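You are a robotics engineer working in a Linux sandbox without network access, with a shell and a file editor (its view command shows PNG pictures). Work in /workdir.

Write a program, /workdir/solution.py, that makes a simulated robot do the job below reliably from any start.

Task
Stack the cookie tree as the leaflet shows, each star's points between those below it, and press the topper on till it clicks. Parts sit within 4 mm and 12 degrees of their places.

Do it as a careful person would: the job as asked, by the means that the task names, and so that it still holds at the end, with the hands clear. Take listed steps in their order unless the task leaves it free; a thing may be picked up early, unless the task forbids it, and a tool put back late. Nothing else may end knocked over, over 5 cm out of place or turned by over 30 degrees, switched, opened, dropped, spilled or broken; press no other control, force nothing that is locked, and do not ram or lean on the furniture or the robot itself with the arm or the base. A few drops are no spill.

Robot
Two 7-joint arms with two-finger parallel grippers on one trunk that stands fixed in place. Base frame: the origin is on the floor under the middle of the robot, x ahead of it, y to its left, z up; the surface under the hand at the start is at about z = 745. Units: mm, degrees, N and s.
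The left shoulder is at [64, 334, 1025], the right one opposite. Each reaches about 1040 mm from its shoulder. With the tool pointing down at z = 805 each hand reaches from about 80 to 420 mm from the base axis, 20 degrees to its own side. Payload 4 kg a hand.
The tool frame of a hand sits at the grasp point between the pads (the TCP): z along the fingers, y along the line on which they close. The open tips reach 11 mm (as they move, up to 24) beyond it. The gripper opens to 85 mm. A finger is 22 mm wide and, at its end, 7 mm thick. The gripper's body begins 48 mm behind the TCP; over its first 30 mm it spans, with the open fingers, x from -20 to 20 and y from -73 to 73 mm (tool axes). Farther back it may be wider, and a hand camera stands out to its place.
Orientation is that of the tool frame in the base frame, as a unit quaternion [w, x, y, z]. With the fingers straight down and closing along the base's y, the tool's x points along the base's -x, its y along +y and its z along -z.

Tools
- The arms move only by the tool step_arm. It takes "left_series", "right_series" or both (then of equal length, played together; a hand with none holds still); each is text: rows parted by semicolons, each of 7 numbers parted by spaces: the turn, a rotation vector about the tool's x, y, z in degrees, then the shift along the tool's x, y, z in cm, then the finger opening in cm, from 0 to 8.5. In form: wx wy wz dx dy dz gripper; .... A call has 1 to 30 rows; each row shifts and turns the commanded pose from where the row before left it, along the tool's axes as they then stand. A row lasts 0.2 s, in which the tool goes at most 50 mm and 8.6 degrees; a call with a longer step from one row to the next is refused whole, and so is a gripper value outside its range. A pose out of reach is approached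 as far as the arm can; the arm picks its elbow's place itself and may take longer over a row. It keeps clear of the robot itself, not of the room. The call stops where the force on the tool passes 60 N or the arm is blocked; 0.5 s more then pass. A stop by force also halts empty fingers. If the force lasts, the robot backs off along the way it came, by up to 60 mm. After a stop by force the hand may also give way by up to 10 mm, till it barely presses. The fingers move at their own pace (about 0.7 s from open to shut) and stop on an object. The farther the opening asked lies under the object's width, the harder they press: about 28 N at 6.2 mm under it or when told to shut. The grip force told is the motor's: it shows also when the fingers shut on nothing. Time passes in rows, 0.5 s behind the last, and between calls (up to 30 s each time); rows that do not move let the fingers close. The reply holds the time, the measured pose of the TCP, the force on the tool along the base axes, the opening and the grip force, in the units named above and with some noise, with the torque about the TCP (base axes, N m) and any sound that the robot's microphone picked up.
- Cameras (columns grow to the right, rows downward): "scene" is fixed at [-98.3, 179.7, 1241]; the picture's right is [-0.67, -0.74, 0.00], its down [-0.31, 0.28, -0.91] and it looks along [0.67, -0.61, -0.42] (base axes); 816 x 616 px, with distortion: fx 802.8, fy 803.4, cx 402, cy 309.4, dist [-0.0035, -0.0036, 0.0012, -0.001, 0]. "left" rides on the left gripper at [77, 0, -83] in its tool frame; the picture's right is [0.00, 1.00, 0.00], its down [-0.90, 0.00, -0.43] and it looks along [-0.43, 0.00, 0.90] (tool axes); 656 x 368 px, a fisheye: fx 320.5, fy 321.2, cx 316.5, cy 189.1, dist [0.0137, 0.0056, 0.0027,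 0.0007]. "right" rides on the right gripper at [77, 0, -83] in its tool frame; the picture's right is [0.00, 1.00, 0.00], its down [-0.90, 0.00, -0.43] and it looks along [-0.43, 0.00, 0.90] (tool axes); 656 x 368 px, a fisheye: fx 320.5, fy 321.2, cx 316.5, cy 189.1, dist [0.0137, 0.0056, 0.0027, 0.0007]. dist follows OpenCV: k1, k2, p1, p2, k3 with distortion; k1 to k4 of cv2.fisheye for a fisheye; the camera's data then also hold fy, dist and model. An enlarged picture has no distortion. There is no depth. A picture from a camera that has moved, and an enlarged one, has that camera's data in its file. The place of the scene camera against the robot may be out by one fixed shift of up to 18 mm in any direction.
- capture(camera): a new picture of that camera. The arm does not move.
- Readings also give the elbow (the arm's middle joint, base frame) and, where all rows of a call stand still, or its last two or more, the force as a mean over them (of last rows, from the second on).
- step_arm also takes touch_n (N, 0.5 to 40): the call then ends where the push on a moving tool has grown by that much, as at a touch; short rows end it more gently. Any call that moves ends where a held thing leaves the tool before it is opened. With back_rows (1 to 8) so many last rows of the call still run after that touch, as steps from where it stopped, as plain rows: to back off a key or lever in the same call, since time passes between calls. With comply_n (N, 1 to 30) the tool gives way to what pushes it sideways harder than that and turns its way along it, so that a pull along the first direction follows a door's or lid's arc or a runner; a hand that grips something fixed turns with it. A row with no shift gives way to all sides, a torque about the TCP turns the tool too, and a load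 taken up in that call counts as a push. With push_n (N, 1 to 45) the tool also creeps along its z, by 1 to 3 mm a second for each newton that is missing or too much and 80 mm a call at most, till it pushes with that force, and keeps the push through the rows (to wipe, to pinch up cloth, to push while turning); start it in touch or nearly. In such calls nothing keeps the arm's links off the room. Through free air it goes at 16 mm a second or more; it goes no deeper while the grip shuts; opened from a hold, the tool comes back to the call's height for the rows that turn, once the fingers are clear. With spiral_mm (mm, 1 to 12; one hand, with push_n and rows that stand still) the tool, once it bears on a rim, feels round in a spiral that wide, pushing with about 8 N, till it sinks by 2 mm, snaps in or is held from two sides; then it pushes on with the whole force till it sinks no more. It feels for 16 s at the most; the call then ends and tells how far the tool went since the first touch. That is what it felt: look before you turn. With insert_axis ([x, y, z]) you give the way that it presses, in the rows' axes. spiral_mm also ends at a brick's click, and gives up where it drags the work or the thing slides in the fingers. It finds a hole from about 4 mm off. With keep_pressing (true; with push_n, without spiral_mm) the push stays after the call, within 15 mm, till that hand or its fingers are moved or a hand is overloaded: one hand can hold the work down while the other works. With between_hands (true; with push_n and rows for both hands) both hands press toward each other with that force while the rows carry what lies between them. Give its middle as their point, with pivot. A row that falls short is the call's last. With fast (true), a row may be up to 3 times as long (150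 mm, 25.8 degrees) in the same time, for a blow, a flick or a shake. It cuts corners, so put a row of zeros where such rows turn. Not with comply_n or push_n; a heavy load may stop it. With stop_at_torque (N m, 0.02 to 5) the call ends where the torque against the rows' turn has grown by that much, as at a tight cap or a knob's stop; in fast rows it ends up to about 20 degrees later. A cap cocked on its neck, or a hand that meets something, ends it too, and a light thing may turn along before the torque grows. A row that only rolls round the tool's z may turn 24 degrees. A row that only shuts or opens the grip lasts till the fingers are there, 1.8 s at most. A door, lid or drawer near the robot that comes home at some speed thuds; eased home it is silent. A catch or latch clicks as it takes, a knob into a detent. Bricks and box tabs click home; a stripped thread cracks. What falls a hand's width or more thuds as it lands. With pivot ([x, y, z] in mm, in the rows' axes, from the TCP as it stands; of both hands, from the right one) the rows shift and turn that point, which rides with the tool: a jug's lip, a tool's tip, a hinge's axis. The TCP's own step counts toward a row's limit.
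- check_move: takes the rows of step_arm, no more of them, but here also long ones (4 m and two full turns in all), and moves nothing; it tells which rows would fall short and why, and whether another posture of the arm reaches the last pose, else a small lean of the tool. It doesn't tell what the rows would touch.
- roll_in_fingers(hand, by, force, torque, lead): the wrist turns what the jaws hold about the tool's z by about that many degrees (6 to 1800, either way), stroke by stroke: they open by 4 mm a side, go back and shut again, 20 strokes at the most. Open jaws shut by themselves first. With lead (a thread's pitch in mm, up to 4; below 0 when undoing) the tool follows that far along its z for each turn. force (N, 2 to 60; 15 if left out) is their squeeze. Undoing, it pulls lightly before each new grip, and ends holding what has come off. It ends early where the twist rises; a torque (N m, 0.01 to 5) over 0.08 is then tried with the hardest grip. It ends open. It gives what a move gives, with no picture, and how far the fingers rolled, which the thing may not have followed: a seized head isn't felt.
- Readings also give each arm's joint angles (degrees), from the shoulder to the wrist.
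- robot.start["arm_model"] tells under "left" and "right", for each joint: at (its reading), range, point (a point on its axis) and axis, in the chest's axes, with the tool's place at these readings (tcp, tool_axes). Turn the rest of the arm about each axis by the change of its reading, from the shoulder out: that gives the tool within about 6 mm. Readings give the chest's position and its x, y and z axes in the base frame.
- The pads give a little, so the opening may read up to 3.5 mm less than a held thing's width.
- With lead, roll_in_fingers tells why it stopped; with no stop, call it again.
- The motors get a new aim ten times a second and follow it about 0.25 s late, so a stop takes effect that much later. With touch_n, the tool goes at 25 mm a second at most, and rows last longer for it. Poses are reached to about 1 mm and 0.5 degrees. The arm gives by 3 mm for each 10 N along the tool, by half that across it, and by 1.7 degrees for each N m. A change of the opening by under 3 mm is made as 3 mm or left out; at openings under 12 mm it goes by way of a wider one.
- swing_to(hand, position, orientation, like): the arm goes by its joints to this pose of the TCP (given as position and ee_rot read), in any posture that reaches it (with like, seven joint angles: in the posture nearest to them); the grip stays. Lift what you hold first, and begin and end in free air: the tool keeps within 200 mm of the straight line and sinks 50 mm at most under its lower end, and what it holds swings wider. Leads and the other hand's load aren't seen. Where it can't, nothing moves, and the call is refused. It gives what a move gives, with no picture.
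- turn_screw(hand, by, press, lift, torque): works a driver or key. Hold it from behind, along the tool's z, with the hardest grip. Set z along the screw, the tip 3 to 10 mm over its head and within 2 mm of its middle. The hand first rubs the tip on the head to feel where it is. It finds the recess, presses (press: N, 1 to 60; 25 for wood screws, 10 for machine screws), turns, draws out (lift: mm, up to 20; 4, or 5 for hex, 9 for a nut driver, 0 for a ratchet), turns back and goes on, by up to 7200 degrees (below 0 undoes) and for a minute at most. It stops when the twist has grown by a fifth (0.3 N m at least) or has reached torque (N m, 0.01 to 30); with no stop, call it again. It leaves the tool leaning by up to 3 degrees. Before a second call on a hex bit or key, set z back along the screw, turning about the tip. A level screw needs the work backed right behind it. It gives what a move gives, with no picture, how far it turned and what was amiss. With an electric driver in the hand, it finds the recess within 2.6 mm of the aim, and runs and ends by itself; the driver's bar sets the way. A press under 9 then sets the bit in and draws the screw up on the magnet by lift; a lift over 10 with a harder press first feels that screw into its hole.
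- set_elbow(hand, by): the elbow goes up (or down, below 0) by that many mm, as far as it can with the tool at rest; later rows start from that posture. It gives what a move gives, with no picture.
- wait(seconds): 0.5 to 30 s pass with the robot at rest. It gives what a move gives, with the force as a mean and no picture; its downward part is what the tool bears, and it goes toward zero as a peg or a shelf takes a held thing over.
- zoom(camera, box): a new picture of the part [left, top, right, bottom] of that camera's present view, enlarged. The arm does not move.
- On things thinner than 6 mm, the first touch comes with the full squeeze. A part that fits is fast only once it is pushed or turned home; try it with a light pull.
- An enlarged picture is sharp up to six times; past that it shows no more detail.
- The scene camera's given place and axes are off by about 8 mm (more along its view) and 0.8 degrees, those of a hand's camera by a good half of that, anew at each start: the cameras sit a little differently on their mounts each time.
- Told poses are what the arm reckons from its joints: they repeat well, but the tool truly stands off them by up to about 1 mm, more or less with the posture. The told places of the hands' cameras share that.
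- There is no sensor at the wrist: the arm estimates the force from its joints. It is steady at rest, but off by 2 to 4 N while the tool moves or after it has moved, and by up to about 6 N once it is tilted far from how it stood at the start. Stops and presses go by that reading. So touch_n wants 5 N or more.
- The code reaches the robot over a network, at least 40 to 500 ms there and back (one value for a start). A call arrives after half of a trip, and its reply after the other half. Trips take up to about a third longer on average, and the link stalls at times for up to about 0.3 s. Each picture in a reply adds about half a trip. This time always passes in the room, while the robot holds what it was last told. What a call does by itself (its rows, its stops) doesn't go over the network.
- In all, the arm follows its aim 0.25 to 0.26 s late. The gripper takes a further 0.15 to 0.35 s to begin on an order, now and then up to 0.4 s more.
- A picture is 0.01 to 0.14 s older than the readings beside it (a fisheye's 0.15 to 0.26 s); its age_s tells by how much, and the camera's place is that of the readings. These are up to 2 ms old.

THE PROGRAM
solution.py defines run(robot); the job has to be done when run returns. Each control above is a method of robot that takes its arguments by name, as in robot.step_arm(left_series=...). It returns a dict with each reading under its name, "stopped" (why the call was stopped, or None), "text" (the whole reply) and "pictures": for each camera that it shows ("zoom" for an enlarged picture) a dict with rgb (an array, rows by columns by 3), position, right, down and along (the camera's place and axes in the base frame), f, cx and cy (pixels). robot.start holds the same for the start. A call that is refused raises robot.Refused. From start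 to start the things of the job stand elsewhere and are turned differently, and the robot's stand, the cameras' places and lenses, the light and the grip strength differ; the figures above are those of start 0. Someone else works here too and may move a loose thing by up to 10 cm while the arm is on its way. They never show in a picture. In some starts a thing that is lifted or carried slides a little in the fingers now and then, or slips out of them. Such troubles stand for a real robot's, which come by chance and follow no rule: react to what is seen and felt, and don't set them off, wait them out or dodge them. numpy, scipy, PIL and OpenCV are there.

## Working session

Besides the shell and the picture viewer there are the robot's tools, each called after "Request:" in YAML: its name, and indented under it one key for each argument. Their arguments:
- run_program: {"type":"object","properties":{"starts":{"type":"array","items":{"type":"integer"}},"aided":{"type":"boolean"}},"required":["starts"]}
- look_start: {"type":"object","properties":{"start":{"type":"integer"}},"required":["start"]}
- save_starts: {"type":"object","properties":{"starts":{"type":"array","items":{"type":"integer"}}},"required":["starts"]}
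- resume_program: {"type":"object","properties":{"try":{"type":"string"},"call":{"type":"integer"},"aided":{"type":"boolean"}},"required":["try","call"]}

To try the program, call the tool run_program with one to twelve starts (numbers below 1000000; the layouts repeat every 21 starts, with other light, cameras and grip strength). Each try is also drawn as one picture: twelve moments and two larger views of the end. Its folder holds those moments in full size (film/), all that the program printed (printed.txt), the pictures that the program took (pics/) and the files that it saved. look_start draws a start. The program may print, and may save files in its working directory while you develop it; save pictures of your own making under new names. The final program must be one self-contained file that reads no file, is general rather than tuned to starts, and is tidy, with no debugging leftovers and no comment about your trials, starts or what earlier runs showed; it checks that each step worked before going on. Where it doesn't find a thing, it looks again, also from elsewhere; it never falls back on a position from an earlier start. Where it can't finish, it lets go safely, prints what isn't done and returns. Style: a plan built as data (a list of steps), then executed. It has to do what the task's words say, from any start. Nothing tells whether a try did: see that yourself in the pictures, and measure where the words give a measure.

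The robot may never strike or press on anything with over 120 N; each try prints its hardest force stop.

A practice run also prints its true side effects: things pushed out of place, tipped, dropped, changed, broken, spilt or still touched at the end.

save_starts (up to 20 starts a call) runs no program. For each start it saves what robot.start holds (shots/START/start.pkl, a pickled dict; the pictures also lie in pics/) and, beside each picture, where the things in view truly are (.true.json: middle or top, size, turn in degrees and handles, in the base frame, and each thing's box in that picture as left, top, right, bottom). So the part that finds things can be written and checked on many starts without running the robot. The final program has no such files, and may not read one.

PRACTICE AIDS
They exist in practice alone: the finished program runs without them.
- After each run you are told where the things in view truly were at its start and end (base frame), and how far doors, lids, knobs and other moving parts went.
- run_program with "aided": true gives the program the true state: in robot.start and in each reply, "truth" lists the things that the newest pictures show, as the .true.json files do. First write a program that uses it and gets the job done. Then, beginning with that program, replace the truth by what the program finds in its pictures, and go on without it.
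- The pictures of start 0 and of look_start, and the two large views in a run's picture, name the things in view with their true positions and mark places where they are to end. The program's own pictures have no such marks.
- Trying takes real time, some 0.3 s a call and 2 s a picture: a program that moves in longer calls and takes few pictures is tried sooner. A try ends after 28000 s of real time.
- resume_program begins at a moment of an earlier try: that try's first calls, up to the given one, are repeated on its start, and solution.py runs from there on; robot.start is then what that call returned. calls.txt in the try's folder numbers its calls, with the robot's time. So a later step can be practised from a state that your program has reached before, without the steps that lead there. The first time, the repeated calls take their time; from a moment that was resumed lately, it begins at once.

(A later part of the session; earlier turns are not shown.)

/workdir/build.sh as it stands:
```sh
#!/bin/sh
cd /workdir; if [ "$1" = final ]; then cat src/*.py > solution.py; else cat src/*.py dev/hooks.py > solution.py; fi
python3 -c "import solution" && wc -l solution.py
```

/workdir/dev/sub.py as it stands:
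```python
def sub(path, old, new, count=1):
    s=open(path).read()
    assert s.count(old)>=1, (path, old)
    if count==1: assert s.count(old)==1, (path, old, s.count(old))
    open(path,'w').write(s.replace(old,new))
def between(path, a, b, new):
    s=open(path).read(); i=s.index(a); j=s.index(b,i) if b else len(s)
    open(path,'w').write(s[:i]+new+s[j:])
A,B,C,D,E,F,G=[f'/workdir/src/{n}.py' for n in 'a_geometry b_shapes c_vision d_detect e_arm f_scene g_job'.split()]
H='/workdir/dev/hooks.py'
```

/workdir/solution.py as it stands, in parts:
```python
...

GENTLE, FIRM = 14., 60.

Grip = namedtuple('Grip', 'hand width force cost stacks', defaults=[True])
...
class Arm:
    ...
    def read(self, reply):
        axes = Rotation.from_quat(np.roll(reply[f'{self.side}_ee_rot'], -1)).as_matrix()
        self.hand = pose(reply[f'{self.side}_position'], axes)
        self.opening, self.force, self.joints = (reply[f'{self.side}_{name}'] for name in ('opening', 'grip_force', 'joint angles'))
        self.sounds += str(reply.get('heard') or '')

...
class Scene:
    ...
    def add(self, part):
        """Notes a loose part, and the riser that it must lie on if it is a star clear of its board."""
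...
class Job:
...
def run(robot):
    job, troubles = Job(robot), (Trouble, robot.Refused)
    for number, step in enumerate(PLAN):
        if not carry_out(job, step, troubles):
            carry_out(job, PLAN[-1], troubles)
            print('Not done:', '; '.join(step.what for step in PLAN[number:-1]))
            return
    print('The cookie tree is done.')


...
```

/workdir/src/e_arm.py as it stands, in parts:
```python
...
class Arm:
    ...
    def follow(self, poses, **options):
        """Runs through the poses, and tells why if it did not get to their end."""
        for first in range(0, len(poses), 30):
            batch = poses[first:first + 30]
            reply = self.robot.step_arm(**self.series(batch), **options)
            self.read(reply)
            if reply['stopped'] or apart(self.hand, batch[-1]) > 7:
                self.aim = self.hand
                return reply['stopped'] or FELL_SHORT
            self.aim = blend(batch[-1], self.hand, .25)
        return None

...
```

```bash
cd /workdir; for s in 152 158; do echo == $s; sed -n '/===== odd/,/===== calibrate/p' runs/033_start$s/log.txt | sed 's/step_arm//' | cut -c1-220; grep -A12 '===== calibrate' runs/033_start$s/log.txt | sed 's/step_arm//' | cut -c1-220 | head -9; grep 'CLASP\|gauge\|CHANGE\|TROUBLE\|SEATED\|UNWIND' runs/033_start$s/log.txt | cut -c1-240; done; sed -n '/part 3/,$p' runs/033_start152/log.txt | sed 's/step_arm//; s/ q \[[^]]*\]//' | cut -c1-260 | head -40
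```

```text
== 152
[  20.9 c13] ===== odd (real 35)
[  28.2 c14]    .  13  [508.0, -457.7, 1057.5] F [0.8, -0.8, 1.0] op 85.3 0.0 q [-11, 22, 6, 78, -1, 81, -53]  
[  43.8 c15]    . swing_to 0 {'hand': 'right', 'position': [507.7, -457.3, 997.4], 'orientation': [0.011918600811601418, 0.819045903881962, -0.573589623911869, 0.004086273303949101], 'like': [24, 70, 119, 87, 112, -116, 
[  43.8 c15] NOW STUCK
[  43.8 c15] ===== calibrate the camera (real 52)
[  43.8 c15] ===== calibrate the camera (real 52)
[  43.8 c15] UNWIND
[  44.8 c16]    .  10  [503.6, -458.3, 998.0] F [0.9, -0.8, 0.2] op 85.3 0.1 q [24, 70, 120, 88, 112, -117, -176]  
[  45.5 c17]    .  3  [502.6, -458.9, 1009.0] F [-0.3, -0.5, 0.9] op 85.3 0.0 q [24, 69, 120, 87, 113, -117, -175]  
[  57.7 c18]    . swing_to 0 {'hand': 'right', 'position': [370.0, -450.0, 1100.0], 'orientation': [5.657130561438501e-17, -0.3826834323650898, 0.9238795325112867, 2.3432602026631493e-17], 'like': [-20, 5, 0, 95, 0, 80, 
[  60.0 c19]    .  9  [354.0, -431.1, 1019.9] F [1.3, -1.5, 0.2] op 85.3 0.1 q [-25, 3, -6, 109, 0, 69, -156]  
[  64.0 c21]    .  12  [352.8, -770.7, 1019.2] F [0.6, 0.0, 0.6] op 85.3 0.1 q [-53, 32, 7, 69, -4, 80, -121]  
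[  67.2 c23]    .  9  [562.4, -741.8, 1040.0] F [-0.2, 0.6, -1.2] op 85.3 0.0 q [-44, 39, 2, 54, -15, 75, -132]  
[  70.8 c25]    .  11  [593.6, -430.8, 1039.8] F [-0.3, -0.5, 0.3] op 85.3 0.2 q [-14, 23, 0, 81, -7, 62, -154]  
[  43.8 c15] UNWIND
[ 259.7 c126] CLASP 65.1 60.98888888888888 64.0 11.3 3.8
[ 259.7 c127] gauge 51 0.88 [ 0.4  0.5 -0.6] [ 0.1  0.  -0.1] vs plan [-0.2 -0.3  0.1]
[ 287.2 c150] SEATED giant star 61 0.81 [-0.   0.1  0.2] dyaw -0.2 | giant sta [624.0, -433.0, 772.0] y-150.0 t0
[ 310.1 c159] CLASP 25 17.0 24.4 43.5 3.8
[ 310.1 c160] gauge 64 0.94 [0. 0. 0.] [-0.  -0.1 -0.2] vs plan [1.7 0.1 0.1]
[ 338.2 c183] SEATED mint 74 0.88 [ 0.3 -0.5  0.2] dyaw 0.0 | ring mint [624.0, -435.0, 784.0] y-91.0 t0
[ 354.3 c192] CLASP 57.6 52.86941986234021 56.5 17.0 4.7
[ 354.3 c193] gauge 77 0.92 [ 0.7  1.  -0.4] [ 0.2 -0.1  0.3] vs plan [0.5 0.2 0.1]
[ 368.4 c207] hold 83 [0.11, 0.45, 0.86, 0.87, 0.87, 0.87] local [-0.   0.   0.8] CHANGE [ -4.4   0.1 -10.3] [ -0.1 -13.7  -0.1] tip [ 0.1 -0.6 -1. ] y1.1 l13.5 | large sta [624.0, -434.0, 923.0] y-60.0 t14
[ 370.4 c209] TROUBLE the large star cannot go on the dowel as it is held pic 84 last fit (0.85, '[ 624.7 -431.3  970.6] y1.8 l13.6')
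== 158
[  24.2 c13] ===== odd (real 39)
[  32.2 c14]    .  14  [726.9, -61.7, 871.0] F [-0.8, -0.4, 1.5] op 85.1 0.1 q [38, 64, 28, 38, -5, 74, -118]  
[  33.7 c15]    .  2 {'touch_n': 8} [727.0, -62.1, 859.6] F [-0.6, -0.2, 1.7] op 85.1 0.1 q [39, 64, 28, 39, -5, 72, -119]  
[  36.8 c16]    .  11  [726.7, -62.0, 983.9] F [0.5, 0.2, -0.3] op 85.1 0.1 q [35, 63, 28, 18, -5, 94, -116]  
[  36.8 c16] NOW CROSS
[  44.0 c17]    .  30  [378.3, -724.4, 964.7] F [0.3, 0.0, 2.2] op 85.1 0.0 q [-98, 44, -45, 84, -11, 64, 96]  
[  45.8 c18]    .  5  [389.8, -738.0, 964.0] F [-0.8, -0.4, 2.3] op 85.1 0.1 q [-108, 65, -54, 80, -23, 68, 111]  
[  51.4 c19]    .  7 {'touch_n': 8} [390.2, -737.8, 849.6] F [-0.9, 1.2, 2.1] op 85.1 0.0 q [-107, 76, -50, 80, -19, 63, 118]  
[  54.6 c20]    .  12  [390.1, -737.3, 983.2] F [-0.9, -0.9, 3.9] op 85.1 0.0 q [-108, 63, -55, 80, -23, 69, 109]  
[  54.6 c20] ===== calibrate the camera (real 64)
[  54.6 c20] ===== calibrate the camera (real 64)
[  61.5 c21]    .  30  [356.9, -503.7, 1009.0] F [0.1, -0.9, 0.2] op 85.1 0.0 q [-38, 8, -8, 106, 2, 67, -91]  
[  64.2 c22]    .  9  [354.1, -430.1, 1019.1] F [-0.5, -0.1, -0.3] op 85.1 0.1 q [-27, 3, -8, 109, 0, 68, -156]  
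[  67.9 c24]    .  12  [353.8, -771.0, 1019.6] F [0.5, 0.1, 0.7] op 85.1 0.0 q [-55, 32, 4, 68, -2, 80, -122]  
[  71.3 c26]    .  9  [564.4, -740.5, 1039.9] F [-0.2, -0.7, 0.8] op 85.1 0.0 q [-46, 39, -1, 54, -12, 74, -133]  
[  74.9 c28]    .  11  [593.9, -430.3, 1039.6] F [-0.9, -0.9, 0.5] op 85.1 0.1 q [-18, 23, -6, 81, -4, 63, -156]  
[  78.8 c30]    .  12  [574.0, -90.4, 1039.0] F [-1.1, -0.1, 1.6] op 85.1 0.1 q [15, 26, -13, 76, 4, 63, -173]  
[  82.0 c32]    .  9  [363.2, -101.2, 1020.3] F [-0.1, -0.6, 1.2] op 85.1 0.2 q [23, 12, -17, 98, 4, 70, -171]  
[  84.7 c34]    .  7  [313.3, -241.0, 1019.9] F [1.0, -0.6, 0.2] op 85.1 0.0 q [14, 5, -11, 107, 5, 78, -159]  
[ 297.6 c129] CLASP 65.1 57.78888888888888 64.0 12.3 1.9
[ 297.6 c130] gauge 51 0.81 [ 0.4  0.5 -0.5] [0.1 0.2 0.1] vs plan [-0.3 -0.1  0.3]
[ 308.6 c138] hold 55 [0.31, 0.3, 0.23, 0.46, 0.61, 0.62] local [ 0.2  0.1 -1.3] CHANGE [1.  0.  2.9] [0. 3. 0.] tip [ 28.4 -19.   56.5] y29.9 l3.0 | giant sta [607.0, -440.0, 981.0] y-150.0 t3
[ 333.8 c153] SEATED giant star 61 0.75 [-0.4 -0.3  0. ] dyaw -0.5 | giant sta [578.0, -421.0, 772.0] y-150.0 t0
[ 360.9 c162] CLASP 25 17.0 24.8 16.8 1.9
[ 360.9 c163] gauge 64 0.92 [0. 0. 0.] [0.  0.3 0.1] vs plan [ 0.7  0.  -0.2]
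[ 397.2 c186] SEATED mint 74 0.84 [0.5 0.1 0.3] dyaw -0.3 | ring mint [579.0, -421.0, 784.0] y-31.0 t0
[ 417.4 c195] CLASP 57.6 49.6 56.3 13.9 1.9
[ 417.4 c196] gauge 77 0.86 [ 0.7  0.8 -0.2] [ 0.  -0.4 -0. ] vs plan [-0.3  0.   0.7]
[ 338.2 c183] ===== put on part 3, the large star (real 462)
[ 338.2 c183] grasps large star 15 ('[ 558.5 -687.   761.2] y-16.9 l0.0', 'hand', '[ 511.  -698.1  784.5] y13.1 l160.0', 'grip', 0, 'cost', 0.4)
[ 341.8 c185]    .  14  [517.8, -727.4, 958.4] F [0.8, -0.3, 0.7] op 73.3 0.2  
[ 346.4 c186]    .  6 {'touch_n': 8} [518.2, -727.6, 863.9] F [0.6, -1.6, 1.9] op 73.3 0.1  
[ 346.4 c187] follow_up [75] 0.89 [ 558.3 -686.1  761.3] y-16.9 l0.0 moved [-0.2  1.   0.1] | large sta [558.0, -686.0, 766.0] y-77.0 t0
[ 347.7 c188]    .  3  [511.2, -697.4, 864.6] F [0.2, -0.1, -1.0] op 73.3 0.0  
[ 351.4 c189]    .  9 {'touch_n': 6} [510.7, -697.4, 789.7] F [0.4, -0.9, 1.0] op 73.3 0.0  
[ 351.4 c190] follow_up [75, 76] 0.91 [ 558.3 -686.   761.4] y-16.9 l0.0 moved [-0.   0.1  0.1] | large sta [558.0, -686.0, 766.0] y-77.0 t0
[ 352.8 c191]    .  3 {'touch_n': 6} [511.0, -697.5, 784.3] F [-0.4, -0.3, 2.2] op 73.3 0.0  
[ 354.3 c192]    .  1  [510.8, -697.6, 784.7] F [-0.5, -0.2, 2.7] op 56.5 17.0  
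[ 354.3 c192] CLASP 57.6 52.86941986234021 56.5 17.0 4.7
[ 354.3 c193] gauge 77 0.92 [ 0.7  1.  -0.4] [ 0.2 -0.1  0.3] vs plan [0.5 0.2 0.1]
[ 355.8 c194]    .  4  [511.4, -697.3, 804.1] F [0.1, -0.6, 0.2] op 56.5 17.1  
[ 355.8 c195] hold 78 [0.89] local [ 0.1  0.  -0. ] tip [ -65.6 -252.6 -138.1] y-16.6 l0.2 | large sta [559.0, -686.0, 786.0] y-77.0 t0
[ 360.4 c197]    .  19  [600.2, -488.0, 1002.9] F [0.0, -0.7, -0.6] op 56.5 16.7  
[ 362.3 c199]    .  6  [565.3, -427.5, 1003.2] F [0.7, -0.5, -0.2] op 56.5 17.9  
[ 362.3 c200]   locate Dowel [79, 80] [0.96, 0.96, 0.95, 0.96, 0.96] [ 624.7 -432.4  918.9] y0.2 l0.0
[ 362.3 c200] dowel [ 624.7 -432.4  918.9] was [ 624.3 -433.4  919.3] hand [ 582.5 -457.9 1002.9] y30.1 l160.0 | marble co [623.0, -434.0, 832.0] y-91.0 t0
[ 362.3 c201] hold 81 [0.75] local [-0.   0.  -0.2] tip [-17.8  30.   59.8] y0.7 l0.2 | large sta [607.0, -403.0, 984.0] y-59.0 t0
[ 364.4 c202]    .  4  [583.2, -456.6, 960.1] F [0.6, 0.4, 1.0] op 56.5 17.2  
[ 365.5 c203]    .  3  [582.5, -457.3, 952.2] F [-0.2, -0.5, 0.8] op 56.5 17.7  
[ 365.5 c203]   home_in [-0.3 -0.6 -0.3]
[ 365.5 c204] hold 82 [0.78] local [-0.  -0.  -0.2] tip [ 0.2 -0.5 10.1] y0.3 l0.1 | large sta [625.0, -433.0, 934.0] y-60.0 t0
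[ 366.8 c205]    .  3  [583.2, -456.2, 945.2] F [-0.2, 0.5, 0.3] op 56.5 17.5  
[ 366.8 c205]   home_in [ 0.5  0.7 -0.1]
[ 368.4 c206]    .  5 {'touch_n': 6} [582.4, -457.9, 930.5] F [-2.0, -1.5, 2.1] op 56.5 17.3  
[ 368.4 c207] hold 83 [0.11, 0.45, 0.86, 0.87, 0.87, 0.87] local [-0.   0.   0.8] CHANGE [ -4.4   0.1 -10.3] [ -0.1 -13.7  -0.1] tip [ 0.1 -0.6 -1. ] y1.1 l13.5 | large sta [624.0, -434.0, 923.0] y-60.0 t14
[ 370.4 c208]    .  5  [582.3, -456.8, 982.7] F [0.0, -0.8, -1.1] op 56.5 17.1  
[ 370.4 c209] hold 84 [0.85] local [ 0.2 -0.  -0.1] tip [-0.1  1.  51.8] y1.7 l13.6 | large sta [623.0, -432.0, 976.0] y-59.0 t14
[ 370.4 c209] TROUBLE the large star cannot go on the dowel as it is held pic 84 last fit (0.85, '[ 624.7 -431.3  970.6] y1.8 l13.6')
[ 371.3 c210]    .  1  [582.3, -456.9, 982.6] F [0.0, -0.9, -1.4] op 56.5 17.4  
[ 371.3 c210] SET DOWN
[ 378.2 c212]    .  30  [450.4, -607.8, 964.8] F [1.2, -0.9, 1.8] op 56.5 17.6  
[ 380.9 c213]    .  11  [402.3, -661.2, 962.6] F [0.6, -1.4, 0.4] op 56.5 17.9  
[ 388.3 c214]    .  10 {'touch_n': 8} [402.3, -661.6, 798.4] F [0.7, -0.8, 0.4] op 56.5 17.4  
[ 390.6 c215]    .  9 {'touch_n': 6} [402.5, -661.4, 768.9] F [0.9, -0.4, 1.4] op 56.5 17.5  
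[ 394.2 c216]    .  15 {'touch_n': 12} [402.5, -661.5, 768.9] F [0.8, -0.5, 1.1] op 56.5 17.2  
[ 395.5 c217]    .  1  [402.5, -661.5, 768.9] F [0.6, -0.5, 1.3] op 73.3 0.0  
[ 397.1 c218]    .  5  [403.6, -659.1, 805.5] F [0.8, -0.2, -0.9] op 73.3 0.0  
[ 400.6 c219]    .  15  [403.1, -659.8, 975.0] F [0.7, -0.8, 0.0] op 73.3 0.2  
```

```bash
cd /workdir && python3 - <<'E'
exec(open('/workdir/dev/sub.py').read())
sub(B, "GENTLE, FIRM = 14., 60.\n", "GENTLE, FIRM = 15., 60.    # a cookie dents under more than a gentle grip\n")
sub(G, "job, troubles = Job(robot), (Trouble, robot.Refused)", "job, troubles = Job(robot), (Trouble, robot.Refused, ValueError, cv2.error)")
E
rm -f STRESS STOP; ./build.sh final; rm -rf src_v23; cp -r src src_v23
python3 - <<'E'
import ast,re,collections
s=open('/workdir/solution.py').read(); t=ast.parse(s)
defs=set()
for n in ast.walk(t):
    if isinstance(n,(ast.FunctionDef,ast.ClassDef)): defs.add(n.name)
    if isinstance(n,ast.Name) and isinstance(n.ctx,ast.Store) and n.id.isupper(): defs.add(n.id)
    if isinstance(n,ast.alias): defs.add(n.asname or n.name)
    if isinstance(n,ast.Attribute) and isinstance(n.ctx,ast.Store): defs.add(n.attr)
print('unused:',[d for d in defs if len(re.findall(r'\b'+d+r'\b',s))<2])
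print('longest line',max(map(len,s.split('\n'))), 'open(' in s, 'truth' in s)
for i,l in enumerate(s.split('\n')):
    if '#' in l or 'print(' in l: print(i+1,l[:150])
E
python3 -m pyflakes solution.py 2>&1 | head
```

```text
1833 solution.py
unused: ['run']
longest line 138 False False
17 # ---------------------------------------------------------------- poses
116 # ---------------------------------------------------------------- shapes of the things
295 # ---------------------------------------------------------------- the hand, and the parts that it takes
302 GENTLE, FIRM = 15., 60.    # a cookie dents under more than a gentle grip
310     shape: object    # what it is best measured by
313     foot: float      # height of the origin above the underside
314     height: float    # what it adds to the tree
315     rests: list      # ways in which it may lie on a spot
316     falls: list      # further ways, once it has fallen
317     turns: list      # turns that leave it looking the same
461 # ---------------------------------------------------------------- pictures and model fitting
758 # ---------------------------------------------------------------- finding things in wide pictures
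932 # ---------------------------------------------------------------- the arm and its camera
1128 # ---------------------------------------------------------------- what stands where, and room for the hand
1321 # ---------------------------------------------------------------- the job
1341     # ---- getting about
1400     # ---- finding the things
1562     # ---- taking a part
1642     # ---- putting it on the tree
1734     # ---- after trouble
1797 # ---------------------------------------------------------------- the plan
1822             print(f'{step.what}: {trouble}')
1831             print('Not done:', '; '.join(step.what for step in PLAN[number:-1]))
1833     print('The cookie tree is done.')
python3.13: No module named pyflakes
```

Request:
run_program:
  starts: [200,201,202,203,204,205,206,207,208,209]

```text
start 200: the program ran to its end; ended at 750 s after 527 calls; force stops 0; side effects: none; picture: runs/034_start200/film.png
truly, at the start (base frame, mm): marble cookie stand middle [579.0, -421.0, 832.0], turned -86.0 degrees; giant star cookie middle [572.0, -190.0, 766.0], turned -90.0 degrees; ring mint middle [425.0, -314.0, 751.0], turned 127.0 degrees; large star cookie middle [563.0, -671.0, 766.0], turned -81.0 degrees; ring mint middle [735.0, -429.0, 751.0], turned -26.0 degrees; broad star cookie middle [694.0, -245.0, 766.0], turned -64.0 degrees; ring mint middle [499.0, -14.0, 751.0], turned 38.0 degrees; medium star cookie middle [688.0, -624.0, 766.0], turned -55.0 degrees; ring mint middle [542.0, -864.0, 751.0], turned -119.0 degrees; small star cookie middle [687.0, -130.0, 766.0], turned -38.0 degrees; ring mint middle [342.0, -452.0, 751.0], turned 69.0 degrees; tiny star cookie middle [674.0, -738.0, 766.0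], turned -29.0 degrees; ring mint middle [812.0, -731.0, 751.0], turned 111.0 degrees; gold sugar topper middle [516.0, -778.0, 781.0], turned -94.0 degrees; pale cooling board middle [627.0, -195.0, 753.0], turned -90.0 degrees; dark cooling board middle [618.0, -669.0, 753.0], turned -94.0 degrees
truly, at the end (base frame, mm): marble cookie stand middle [579.0, -421.0, 832.0], turned -85.0 degrees; giant star cookie middle [580.0, -421.0, 772.0], turned -90.0 degrees; ring mint middle [580.0, -421.0, 852.0], turned 83.0 degrees; large star cookie middle [580.0, -422.0, 795.0], turned -60.0 degrees; ring mint middle [579.0, -420.0, 807.0], turned -6.0 degrees; broad star cookie middle [579.0, -422.0, 818.0], turned -90.0 degrees; ring mint middle [579.0, -420.0, 829.0], turned -40.0 degrees; medium star cookie middle [580.0, -422.0, 841.0], turned -59.0 degrees; ring mint middle [579.0, -420.0, 784.0], turned -29.0 degrees; small star cookie middle [580.0, -421.0, 864.0], turned -28.0 degrees; ring mint middle [580.0, -421.0, 875.0], turned 12.0 degrees; tiny star cookie middle [580.0, -421.0, 887.0], turned 1.0 degrees; ring mint middle [580.0, -421.0, 898.0], turned 175.0 degrees; gold sugar topper middle [579.0, -421.0, 932.0], turned -149.0 degrees; dark cooling board middle [618.0, -669.0, 753.0], turned -94.0 degrees
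The cookie tree is done.

start 201: the program ran to its end; ended at 760 s after 503 calls; force stops 0; side effects: none; picture: runs/034_start201/film.png
truly, at the start (base frame, mm): marble cookie stand middle [568.0, -430.0, 832.0], turned -84.0 degrees; giant star cookie middle [572.0, -190.0, 766.0], turned -90.0 degrees; ring mint middle [689.0, -391.0, 751.0], turned 143.0 degrees; large star cookie middle [572.0, -680.0, 766.0], turned -77.0 degrees; ring mint middle [645.0, 5.0, 751.0], turned -113.0 degrees; broad star cookie middle [694.0, -245.0, 766.0], turned -64.0 degrees; ring mint middle [509.0, -10.0, 751.0], turned 110.0 degrees; medium star cookie middle [694.0, -625.0, 766.0], turned -51.0 degrees; ring mint middle [460.0, -622.0, 751.0], turned 116.0 degrees; small star cookie middle [687.0, -130.0, 766.0], turned -38.0 degrees; ring mint middle [696.0, -493.0, 751.0], turned -175.0 degrees; tiny star cookie middle [687.0, -740.0, 766.0], turned -25.0 degrees; ring mint middle [612.0, -817.0, 757.0], turned 18.0 degrees; gold sugar topper middle [532.0, -790.0, 781.0], turned -90.0 degrees; pale cooling board middle [627.0, -195.0, 753.0], turned -90.0 degrees; dark cooling board middle [627.0, -675.0, 753.0], turned -90.0 degrees
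truly, at the end (base frame, mm): marble cookie stand middle [568.0, -430.0, 832.0], turned -84.0 degrees; giant star cookie middle [567.0, -430.0, 772.0], turned -151.0 degrees; ring mint middle [568.0, -431.0, 875.0], turned -113.0 degrees; large star cookie middle [568.0, -431.0, 795.0], turned -61.0 degrees; ring mint middle [567.0, -430.0, 784.0], turned -114.0 degrees; broad star cookie middle [568.0, -430.0, 818.0], turned -91.0 degrees; ring mint middle [567.0, -430.0, 829.0], turned 44.0 degrees; medium star cookie middle [569.0, -430.0, 841.0], turned -61.0 degrees; ring mint middle [567.0, -430.0, 852.0], turned 127.0 degrees; small star cookie middle [569.0, -430.0, 864.0], turned -31.0 degrees; ring mint middle [568.0, -431.0, 807.0], turned -171.0 degrees; tiny star cookie middle [568.0, -431.0, 887.0], turned -1.0 degrees; ring mint middle [569.0, -430.0, 898.0], turned 145.0 degrees; gold sugar topper middle [568.0, -430.0, 932.0], turned -150.0 degrees; dark cooling board middle [627.0, -675.0, 753.0], turned -90.0 degrees
The cookie tree is done.

start 202: the program ran to its end; ended at 892 s after 541 calls; force stops 0; side effects: none; picture: runs/034_start202/film.png
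truly, at the start (base frame, mm): marble cookie stand middle [587.0, -437.0, 832.0], turned -98.0 degrees; giant star cookie middle [572.0, -190.0, 766.0], turned -90.0 degrees; ring mint middle [465.0, -236.0, 751.0], turned 74.0 degrees; large star cookie middle [572.0, -680.0, 766.0], turned -77.0 degrees; ring mint middle [862.0, -164.0, 751.0], turned -107.0 degrees; broad star cookie middle [694.0, -245.0, 766.0], turned -64.0 degrees; ring mint middle [426.0, -459.0, 751.0], turned -146.0 degrees; medium star cookie middle [694.0, -625.0, 766.0], turned -51.0 degrees; ring mint middle [452.0, -687.0, 751.0], turned 37.0 degrees; small star cookie middle [687.0, -130.0, 766.0], turned -38.0 degrees; ring mint middle [362.0, -723.0, 751.0], turned -8.0 degrees; tiny star cookie middle [687.0, -740.0, 766.0], turned -25.0 degrees; ring mint middle [572.0, -848.0, 751.0], turned 171.0 degrees; gold sugar topper middle [532.0, -790.0, 781.0], turned -90.0 degrees; dark cooling board middle [627.0, -675.0, 753.0], turned -90.0 degrees; pale cooling board middle [627.0, -195.0, 753.0], turned -90.0 degrees
truly, at the end (base frame, mm): marble cookie stand middle [587.0, -437.0, 832.0], turned -98.0 degrees; giant star cookie middle [586.0, -437.0, 772.0], turned -149.0 degrees; ring mint middle [587.0, -436.0, 852.0], turned 11.0 degrees; large star cookie middle [587.0, -437.0, 795.0], turned -59.0 degrees; ring mint middle [588.0, -436.0, 875.0], turned -55.0 degrees; broad star cookie middle [587.0, -436.0, 818.0], turned -89.0 degrees; ring mint middle [587.0, -437.0, 829.0], turned 166.0 degrees; medium star cookie middle [587.0, -436.0, 841.0], turned -59.0 degrees; ring mint middle [587.0, -438.0, 784.0], turned 30.0 degrees; small star cookie middle [587.0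, -436.0, 864.0], turned -29.0 degrees; ring mint middle [586.0, -436.0, 807.0], turned 24.0 degrees; tiny star cookie middle [588.0, -437.0, 887.0], turned 0.0 degrees; ring mint middle [587.0, -437.0, 898.0], turned -54.0 degrees; gold sugar topper middle [587.0, -437.0, 932.0], turned -149.0 degrees; dark cooling board middle [627.0, -675.0, 753.0], turned -90.0 degrees
put on part 8, the mint: the mint is not where it was
The cookie tree is done.

start 203: the program ran to its end; ended at 836 s after 545 calls; force stops 0; side effects: none; picture: runs/034_start203/film.png
truly, at the start (base frame, mm): marble cookie stand middle [649.0, -472.0, 832.0], turned -174.0 degrees; giant star cookie middle [569.0, -217.0, 766.0], turned -92.0 degrees; ring mint middle [373.0, -371.0, 751.0], turned -92.0 degrees; large star cookie middle [457.0, -758.0, 766.0], turned -82.0 degrees; ring mint middle [733.0, -75.0, 757.0], turned 179.0 degrees; broad star cookie middle [689.0, -276.0, 766.0], turned -66.0 degrees; ring mint middle [569.0, -112.0, 761.0], turned -38.0 degrees; medium star cookie middle [583.0, -714.0, 766.0], turned -56.0 degrees; ring mint middle [485.0, -873.0, 761.0], turned 18.0 degrees; small star cookie middle [686.0, -161.0, 766.0], turned -40.0 degrees; ring mint middle [679.0, -629.0, 751.0], turned -178.0 degrees; tiny star cookie middle [567.0, -828.0, 766.0], turned -30.0 degrees; ring mint middle [404.0, -507.0, 751.0], turned 111.0 degrees; gold sugar topper middle [408.0, -865.0, 781.0], turned -95.0 degrees
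truly, at the end (base frame, mm): marble cookie stand middle [649.0, -472.0, 832.0], turned -174.0 degrees; giant star cookie middle [649.0, -472.0, 772.0], turned -149.0 degrees; ring mint middle [650.0, -472.0, 875.0], turned -162.0 degrees; large star cookie middle [649.0, -471.0, 795.0], turned -59.0 degrees; ring mint middle [649.0, -472.0, 898.0], turned 83.0 degrees; broad star cookie middle [649.0, -471.0, 818.0], turned -89.0 degrees; ring mint middle [649.0, -472.0, 829.0], turned -103.0 degrees; medium star cookie middle [650.0, -472.0, 841.0], turned -59.0 degrees; ring mint middle [650.0, -472.0, 807.0], turned 67.0 degrees; small star cookie middle [648.0, -472.0, 864.0], turned -30.0 degrees; ring mint middle [650.0, -472.0, 784.0], turned -167.0 degrees; tiny star cookie middle [650.0, -472.0, 887.0], turned 0.0 degrees; ring mint middle [650.0, -472.0, 852.0], turned 103.0 degrees; gold sugar topper middle [649.0, -472.0, 932.0], turned -148.0 degrees; pale cooling board middle [624.0, -224.0, 753.0], turned -92.0 degrees; dark cooling board middle [512.0, -758.0, 753.0], turned -95.0 degrees
put on part 12, the mint: the mint cannot go on the dowel as it is held
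The cookie tree is done.

start 204: the program ran to its end; ended at 997 s after 504 calls; force stops 0; side effects: none; picture: runs/034_start204/film.png
truly, at the start (base frame, mm): marble cookie stand middle [579.0, -422.0, 832.0], turned -94.0 degrees; giant star cookie middle [576.0, -176.0, 766.0], turned -90.0 degrees; ring mint middle [400.0, -375.0, 751.0], turned 35.0 degrees; large star cookie middle [537.0, -721.0, 766.0], turned -69.0 degrees; ring mint middle [472.0, -407.0, 751.0], turned 88.0 degrees; broad star cookie middle [698.0, -232.0, 766.0], turned -64.0 degrees; ring mint middle [528.0, -299.0, 761.0], turned -67.0 degrees; medium star cookie middle [650.0, -649.0, 766.0], turned -43.0 degrees; ring mint middle [737.0, -454.0, 751.0], turned 176.0 degrees; small star cookie middle [692.0, -117.0, 766.0], turned -38.0 degrees; ring mint middle [708.0, -516.0, 751.0], turned 69.0 degrees; tiny star cookie middle [660.0, -764.0, 766.0], turned -17.0 degrees; ring mint middle [741.0, -793.0, 757.0], turned 141.0 degrees; gold sugar topper middle [522.0, -841.0, 781.0], turned -22.0 degrees; pale cooling board middle [631.0, -181.0, 753.0], turned -90.0 degrees; dark cooling board middle [591.0, -709.0, 753.0], turned -82.0 degrees
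truly, at the end (base frame, mm): marble cookie stand middle [579.0, -422.0, 832.0], turned -94.0 degrees; giant star cookie middle [580.0, -422.0, 772.0], turned -151.0 degrees; ring mint middle [579.0, -421.0, 829.0], turned -37.0 degrees; large star cookie middle [580.0, -423.0, 795.0], turned -61.0 degrees; ring mint middle [579.0, -422.0, 875.0], turned 72.0 degrees; broad star cookie middle [580.0, -422.0, 818.0], turned -91.0 degrees; ring mint middle [580.0, -422.0, 852.0], turned 30.0 degrees; medium star cookie middle [580.0, -423.0, 841.0], turned 59.0 degrees; ring mint middle [579.0, -423.0, 784.0], turned -136.0 degrees; small star cookie middle [579.0, -422.0, 864.0], turned -31.0 degrees; ring mint middle [580.0, -422.0, 807.0], turned 90.0 degrees; tiny star cookie middle [580.0, -422.0, 887.0], turned -1.0 degrees; ring mint middle [580.0, -422.0, 898.0], turned -140.0 degrees; gold sugar topper middle [579.0, -422.0, 932.0], turned 30.0 degrees; dark cooling board middle [591.0, -709.0, 753.0], turned -82.0 degrees
The cookie tree is done.

start 205: the program ran to its end; ended at 788 s after 509 calls; force stops 0; side effects: none; picture: runs/034_start205/film.png
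truly, at the start (base frame, mm): marble cookie stand middle [585.0, -487.0, 832.0], turned -95.0 degrees; giant star cookie middle [565.0, -253.0, 766.0], turned -89.0 degrees; ring mint middle [523.0, -165.0, 761.0], turned -174.0 degrees; large star cookie middle [572.0, -730.0, 766.0], turned -77.0 degrees; ring mint middle [367.0, -370.0, 751.0], turned -129.0 degrees; broad star cookie middle [689.0, -305.0, 766.0], turned -63.0 degrees; ring mint middle [610.0, -52.0, 751.0], turned -7.0 degrees; medium star cookie middle [694.0, -675.0, 766.0], turned -51.0 degrees; ring mint middle [449.0, -839.0, 751.0], turned 173.0 degrees; small star cookie middle [679.0, -190.0, 766.0], turned -37.0 degrees; ring mint middle [443.0, -420.0, 751.0], turned -126.0 degrees; tiny star cookie middle [687.0, -790.0, 766.0], turned -25.0 degrees; ring mint middle [386.0, -550.0, 751.0], turned -152.0 degrees; gold sugar topper middle [554.0, -833.0, 781.0], turned -123.0 degrees; dark cooling board middle [627.0, -725.0, 753.0], turned -90.0 degrees; pale cooling board middle [620.0, -256.0, 753.0], turned -89.0 degrees
truly, at the end (base frame, mm): marble cookie stand middle [586.0, -487.0, 832.0], turned -95.0 degrees; giant star cookie middle [585.0, -487.0, 772.0], turned -89.0 degrees; ring mint middle [586.0, -486.0, 829.0], turned 113.0 degrees; large star cookie middle [586.0, -487.0, 795.0], turned -59.0 degrees; ring mint middle [586.0, -487.0, 898.0], turned -170.0 degrees; broad star cookie middle [586.0, -486.0, 818.0], turned -29.0 degrees; ring mint middle [586.0, -487.0, 807.0], turned -41.0 degrees; medium star cookie middle [586.0, -486.0, 841.0], turned -60.0 degrees; ring mint middle [586.0, -488.0, 784.0], turned 67.0 degrees; small star cookie middle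 [586.0, -487.0, 864.0], turned -30.0 degrees; ring mint middle [586.0, -487.0, 852.0], turned -141.0 degrees; tiny star cookie middle [586.0, -487.0, 887.0], turned 0.0 degrees; ring mint middle [586.0, -487.0, 875.0], turned 172.0 degrees; gold sugar topper middle [586.0, -487.0, 932.0], turned -148.0 degrees; pale cooling board middle [620.0, -256.0, 753.0], turned -89.0 degrees
The cookie tree is done.

start 206: the program ran to its end; ended at 1004 s after 604 calls; force stops 0; side effects: none; picture: runs/034_start206/film.png
truly, at the start (base frame, mm): marble cookie stand middle [408.0, -392.0, 832.0], turned -178.0 degrees; giant star cookie middle [530.0, -139.0, 766.0], turned -98.0 degrees; ring mint middle [590.0, -444.0, 751.0], turned -7.0 degrees; large star cookie middle [569.0, -658.0, 766.0], turned -77.0 degrees; ring mint middle [598.0, 1.0, 757.0], turned -178.0 degrees; broad star cookie middle [644.0, -210.0, 766.0], turned -72.0 degrees; ring mint middle [768.0, -142.0, 751.0], turned -138.0 degrees; medium star cookie middle [691.0, -604.0, 766.0], turned -51.0 degrees; ring mint middle [638.0, -373.0, 751.0], turned -54.0 degrees; small star cookie middle [653.0, -95.0, 766.0], turned -46.0 degrees; ring mint middle [727.0, -344.0, 751.0], turned -35.0 degrees; tiny star cookie middle [683.0, -719.0, 766.0], turned -25.0 degrees; ring mint middle [794.0, -737.0, 751.0], turned 124.0 degrees; gold sugar topper middle [528.0, -768.0, 781.0], turned -90.0 degrees; pale cooling board middle [584.0, -151.0, 753.0], turned -98.0 degrees
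truly, at the end (base frame, mm): marble cookie stand middle [408.0, -392.0, 832.0], turned -178.0 degrees; giant star cookie middle [409.0, -393.0, 772.0], turned -148.0 degrees; ring mint middle [408.0, -392.0, 829.0], turned 152.0 degrees; large star cookie middle [408.0, -392.0, 795.0], turned 2.0 degrees; ring mint middle [408.0, -392.0, 898.0], turned -139.0 degrees; broad star cookie middle [408.0, -393.0, 818.0], turned -89.0 degrees; ring mint middle [409.0, -392.0, 852.0], turned -116.0 degrees; medium star cookie middle [408.0, -392.0, 841.0], turned 2.0 degrees; ring mint middle [409.0, -392.0, 807.0], turned -63.0 degrees; small star cookie middle [409.0, -393.0, 864.0], turned -28.0 degrees; tiny star cookie middle [409.0, -392.0, 887.0], turned 1.0 degrees; ring mint middle [408.0, -393.0, 875.0], turned -157.0 degrees; gold sugar topper middle [408.0, -392.0, 932.0], turned -149.0 degrees; dark cooling board middle [624.0, -654.0, 753.0], turned -90.0 degrees
put on part 5, the broad star: stopped in row 9 (right hand): the held thing left the tool; the commanded pose is now the measured one
put on part 6, the mint: the mint has moved too far in the fingers
put on part 6, the mint: stopped in row 3 (right hand): the held thing left the tool; the commanded pose is now the measured one
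The cookie tree is done.

start 207: the program ran to its end; ended at 1155 s after 597 calls; force stops 0; side effects: none; picture: runs/034_start207/film.png
truly, at the start (base frame, mm): marble cookie stand middle [608.0, -440.0, 832.0], turned -92.0 degrees; giant star cookie middle [622.0, -190.0, 766.0], turned -90.0 degrees; ring mint middle [475.0, -402.0, 751.0], turned 156.0 degrees; large star cookie middle [619.0, -724.0, 766.0], turned -75.0 degrees; ring mint middle [499.0, -270.0, 751.0], turned 2.0 degrees; broad star cookie middle [744.0, -245.0, 766.0], turned -64.0 degrees; ring mint middle [445.0, -221.0, 751.0], turned -106.0 degrees; medium star cookie middle [740.0, -665.0, 766.0], turned -49.0 degrees; ring mint middle [744.0, -472.0, 751.0], turned -6.0 degrees; small star cookie middle [737.0, -130.0, 766.0], turned -38.0 degrees; ring mint middle [776.0, -416.0, 751.0], turned -38.0 degrees; tiny star cookie middle [736.0, -780.0, 766.0], turned -23.0 degrees; ring mint middle [423.0, -630.0, 751.0], turned -132.0 degrees; gold sugar topper middle [583.0, -835.0, 781.0], turned -88.0 degrees; pale cooling board middle [677.0, -195.0, 753.0], turned -90.0 degrees; dark cooling board middle [674.0, -717.0, 753.0], turned -88.0 degrees
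truly, at the end (base frame, mm): marble cookie stand middle [609.0, -440.0, 832.0], turned -92.0 degrees; giant star cookie middle [609.0, -439.0, 772.0], turned -89.0 degrees; ring mint middle [609.0, -439.0, 875.0], turned 100.0 degrees; large star cookie middle [609.0, -439.0, 795.0], turned -59.0 degrees; ring mint middle [609.0, -439.0, 852.0], turned -27.0 degrees; broad star cookie middle [609.0, -439.0, 818.0], turned 31.0 degrees; ring mint middle [609.0, -439.0, 898.0], turned -155.0 degrees; medium star cookie middle [609.0, -440.0, 841.0], turned 62.0 degrees; ring mint middle [609.0, -439.0, 807.0], turned 6.0 degrees; small star cookie middle [609.0, -439.0, 864.0], turned -28.0 degrees; tiny star cookie middle [609.0, -439.0, 887.0], turned 61.0 degrees; ring mint middle [609.0, -441.0, 829.0], turned -147.0 degrees; gold sugar topper middle [609.0, -440.0, 932.0], turned -150.0 degrees
true up the stars and press the topper on: the topper cannot go on the dowel as it is held
The cookie tree is done.

start 208: the program ran to its end; ended at 1152 s after 598 calls; force stops 0; side effects: none; picture: runs/034_start208/film.png
truly, at the start (base frame, mm): marble cookie stand middle [615.0, -433.0, 832.0], turned -83.0 degrees; giant star cookie middle [551.0, -186.0, 766.0], turned -91.0 degrees; ring mint middle [415.0, -577.0, 751.0], turned 139.0 degrees; large star cookie middle [572.0, -680.0, 766.0], turned -77.0 degrees; ring mint middle [471.0, -326.0, 757.0], turned -164.0 degrees; broad star cookie middle [671.0, -244.0, 766.0], turned -65.0 degrees; ring mint middle [612.0, 4.0, 751.0], turned 52.0 degrees; medium star cookie middle [694.0, -625.0, 766.0], turned -51.0 degrees; ring mint middle [738.0, -808.0, 761.0],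 turned 110.0 degrees; small star cookie middle [667.0, -129.0, 766.0], turned -39.0 degrees; ring mint middle [445.0, -523.0, 751.0], turned 5.0 degrees; tiny star cookie middle [687.0, -740.0, 766.0], turned -25.0 degrees; ring mint middle [835.0, -711.0, 751.0], turned -62.0 degrees; gold sugar topper middle [532.0, -790.0, 781.0], turned -90.0 degrees; pale cooling board middle [606.0, -192.0, 753.0], turned -91.0 degrees; dark cooling board middle [627.0, -675.0, 753.0], turned -90.0 degrees
truly, at the end (base frame, mm): marble cookie stand middle [546.0, -418.0, 832.0], turned -82.0 degrees; giant star cookie middle [546.0, -418.0, 772.0], turned -151.0 degrees; ring mint middle [546.0, -419.0, 807.0], turned 125.0 degrees; large star cookie middle [547.0, -418.0, 795.0], turned -1.0 degrees; ring mint middle [546.0, -418.0, 875.0], turned 4.0 degrees; broad star cookie middle [547.0, -419.0, 818.0], turned -91.0 degrees; ring mint middle [546.0, -419.0, 784.0], turned 51.0 degrees; medium star cookie middle [547.0, -419.0, 841.0], turned -62.0 degrees; ring mint middle [546.0, -418.0, 852.0], turned 168.0 degrees; small star cookie middle [547.0, -418.0, 864.0], turned -32.0 degrees; ring mint middle [545.0, -418.0, 829.0], turned -42.0 degrees; tiny star cookie middle [547.0, -418.0, 887.0], turned -2.0 degrees; ring mint middle [547.0, -419.0, 898.0], turned -11.0 degrees; gold sugar topper middle [546.0, -418.0, 932.0], turned -151.0 degrees; dark cooling board middle [627.0, -675.0, 753.0], turned -90.0 degrees; pale cooling board middle [606.0, -192.0, 753.0], turned -91.0 degrees
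put on part 1, the giant star: the dowel is not where it was
put on part 3, the large star: stopped in row 8 (right hand): the held thing left the tool; the commanded pose is now the measured one
The cookie tree is done.

start 209: the program ran to its end; ended at 803 s after 554 calls; force stops 0; side effects: none; picture: runs/034_start209/film.png
truly, at the start (base frame, mm): marble cookie stand middle [550.0, -427.0, 832.0], turned -92.0 degrees; giant star cookie middle [572.0, -190.0, 766.0], turned -90.0 degrees; ring mint middle [690.0, -389.0, 751.0], turned -137.0 degrees; large star cookie middle [562.0, -716.0, 766.0], turned -81.0 degrees; ring mint middle [419.0, -362.0, 751.0], turned 142.0 degrees; broad star cookie middle [694.0, -245.0, 766.0], turned -64.0 degrees; ring mint middle [445.0, -266.0, 751.0], turned -107.0 degrees; medium star cookie middle [687.0, -669.0, 766.0], turned -55.0 degrees; ring mint middle [352.0, -600.0, 751.0], turned -45.0 degrees; small star cookie middle [687.0, -130.0, 766.0], turned -38.0 degrees; ring mint middle [374.0, -444.0, 751.0], turned 114.0 degrees; tiny star cookie middle [673.0, -784.0, 766.0], turned -29.0 degrees; ring mint middle [779.0, -723.0, 751.0], turned -42.0 degrees; gold sugar topper middle [504.0, -810.0, 781.0], turned 13.0 degrees; pale cooling board middle [627.0, -195.0, 753.0], turned -90.0 degrees; dark cooling board middle [617.0, -715.0, 753.0], turned -94.0 degrees
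truly, at the end (base frame, mm): marble cookie stand middle [550.0, -427.0, 832.0], turned -92.0 degrees; giant star cookie middle [550.0, -427.0, 772.0], turned -150.0 degrees; ring mint middle [550.0, -426.0, 784.0], turned -102.0 degrees; large star cookie middle [550.0, -427.0, 795.0], turned 0.0 degrees; ring mint middle [550.0, -427.0, 875.0], turned 97.0 degrees; broad star cookie middle [550.0, -427.0, 818.0], turned -89.0 degrees; ring mint middle [550.0, -426.0, 852.0], turned -141.0 degrees; medium star cookie middle [549.0, -426.0, 841.0], turned -59.0 degrees; ring mint middle [550.0, -426.0, 829.0], turned -69.0 degrees; small star cookie middle [550.0, -426.0, 864.0], turned -29.0 degrees; ring mint middle [550.0, -426.0, 898.0], turned 86.0 degrees; tiny star cookie middle [550.0, -426.0, 887.0], turned 1.0 degrees; ring mint middle [550.0, -426.0, 807.0], turned 26.0 degrees; gold sugar topper middle [550.0, -427.0, 932.0], turned 30.0 degrees
put on part 3, the large star: stopped in row 5 (right hand): the held thing left the tool; the commanded pose is now the measured one
The cookie tree is done.
```

```bash
cd /workdir; ls runs/034_start200 runs/034_start200/film; ls runs/034_start200/pics | tail -4; for s in 200 201 202 203 204 205 206 207 208 209; do echo -n "$s: "; grep -c . runs/034_start$s/printed.txt; done; cmp solution.py runs/034_start200/solution.py && echo same; python3 -c "
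import cv2,glob
for f in sorted(glob.glob('runs/034_start200/film/*')): print(f, cv2.imread(f).shape if f.endswith(('png','jpg')) else '')"
```

```text
runs/034_start200:
calls.txt
film
film.png
pics
printed.txt
solution.py

runs/034_start200/film:
00_0s.png
01_22s.png
02_65s.png
03_98s.png
04_132s.png
05_186s.png
06_234s.png
07_328s.png
08_413s.png
09_514s.png
10_711s.png
11_750s.png
567_zoom.json
567_zoom.png
572_zoom.json
572_zoom.png
200: 1
201: 1
202: 2
203: 2
204: 1
205: 1
206: 4
207: 2
208: 3
209: 2
same
runs/034_start200/film/00_0s.png (400, 640, 3)
runs/034_start200/film/01_22s.png (400, 640, 3)
runs/034_start200/film/02_65s.png (400, 640, 3)
runs/034_start200/film/03_98s.png (400, 640, 3)
runs/034_start200/film/04_132s.png (400, 640, 3)
runs/034_start200/film/05_186s.png (400, 640, 3)
runs/034_start200/film/06_234s.png (400, 640, 3)
runs/034_start200/film/07_328s.png (400, 640, 3)
runs/034_start200/film/08_413s.png (400, 640, 3)
runs/034_start200/film/09_514s.png (400, 640, 3)
runs/034_start200/film/10_711s.png (400, 640, 3)
runs/034_start200/film/11_750s.png (400, 640, 3)
```

View /workdir/runs/034_start208/film.png

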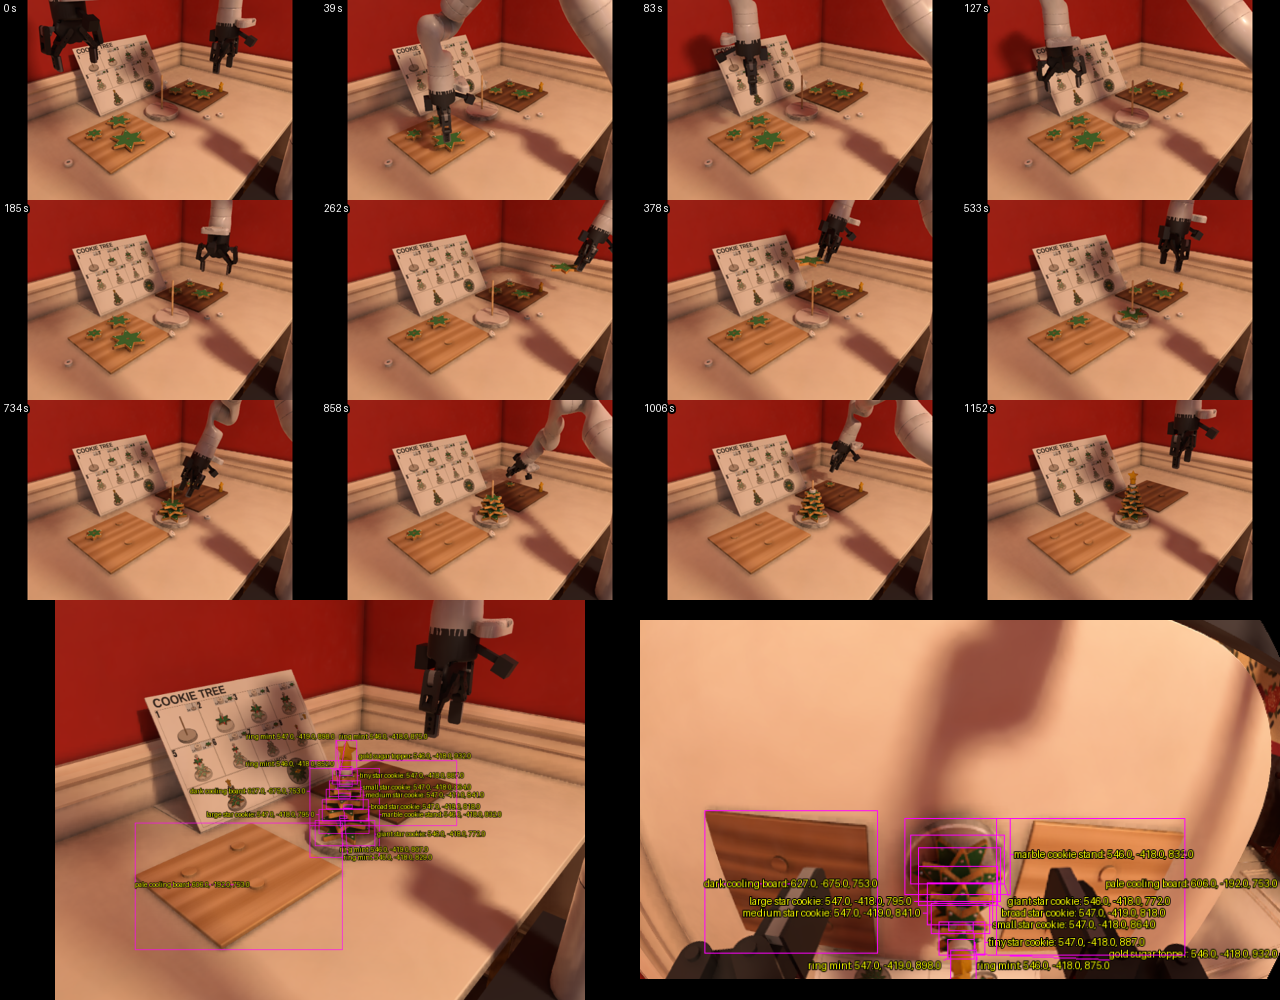

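```bash
cd /workdir && cat > dev/ends.py <<'E'
import cv2,glob,sys,numpy as np
T=[]
for d in sorted(glob.glob(f'runs/{sys.argv[1]}_start*')):
    im=cv2.imread(sorted(glob.glob(d+'/film/11_*'))[0])[:,55:585]; im=cv2.resize(im,None,fx=.9,fy=.9,interpolation=cv2.INTER_AREA)
    cv2.putText(im,d.split('_')[-1],(5,20),0,.7,(255,255,255),2); T.append(im)
while len(T)%4: T.append(T[0]*0)
cv2.imwrite('/tmp/ends.png',np.vstack([np.hstack(T[i:i+4]) for i in range(0,len(T),4)]))
E
python3 dev/ends.py 034
```

```text
(no output)
```

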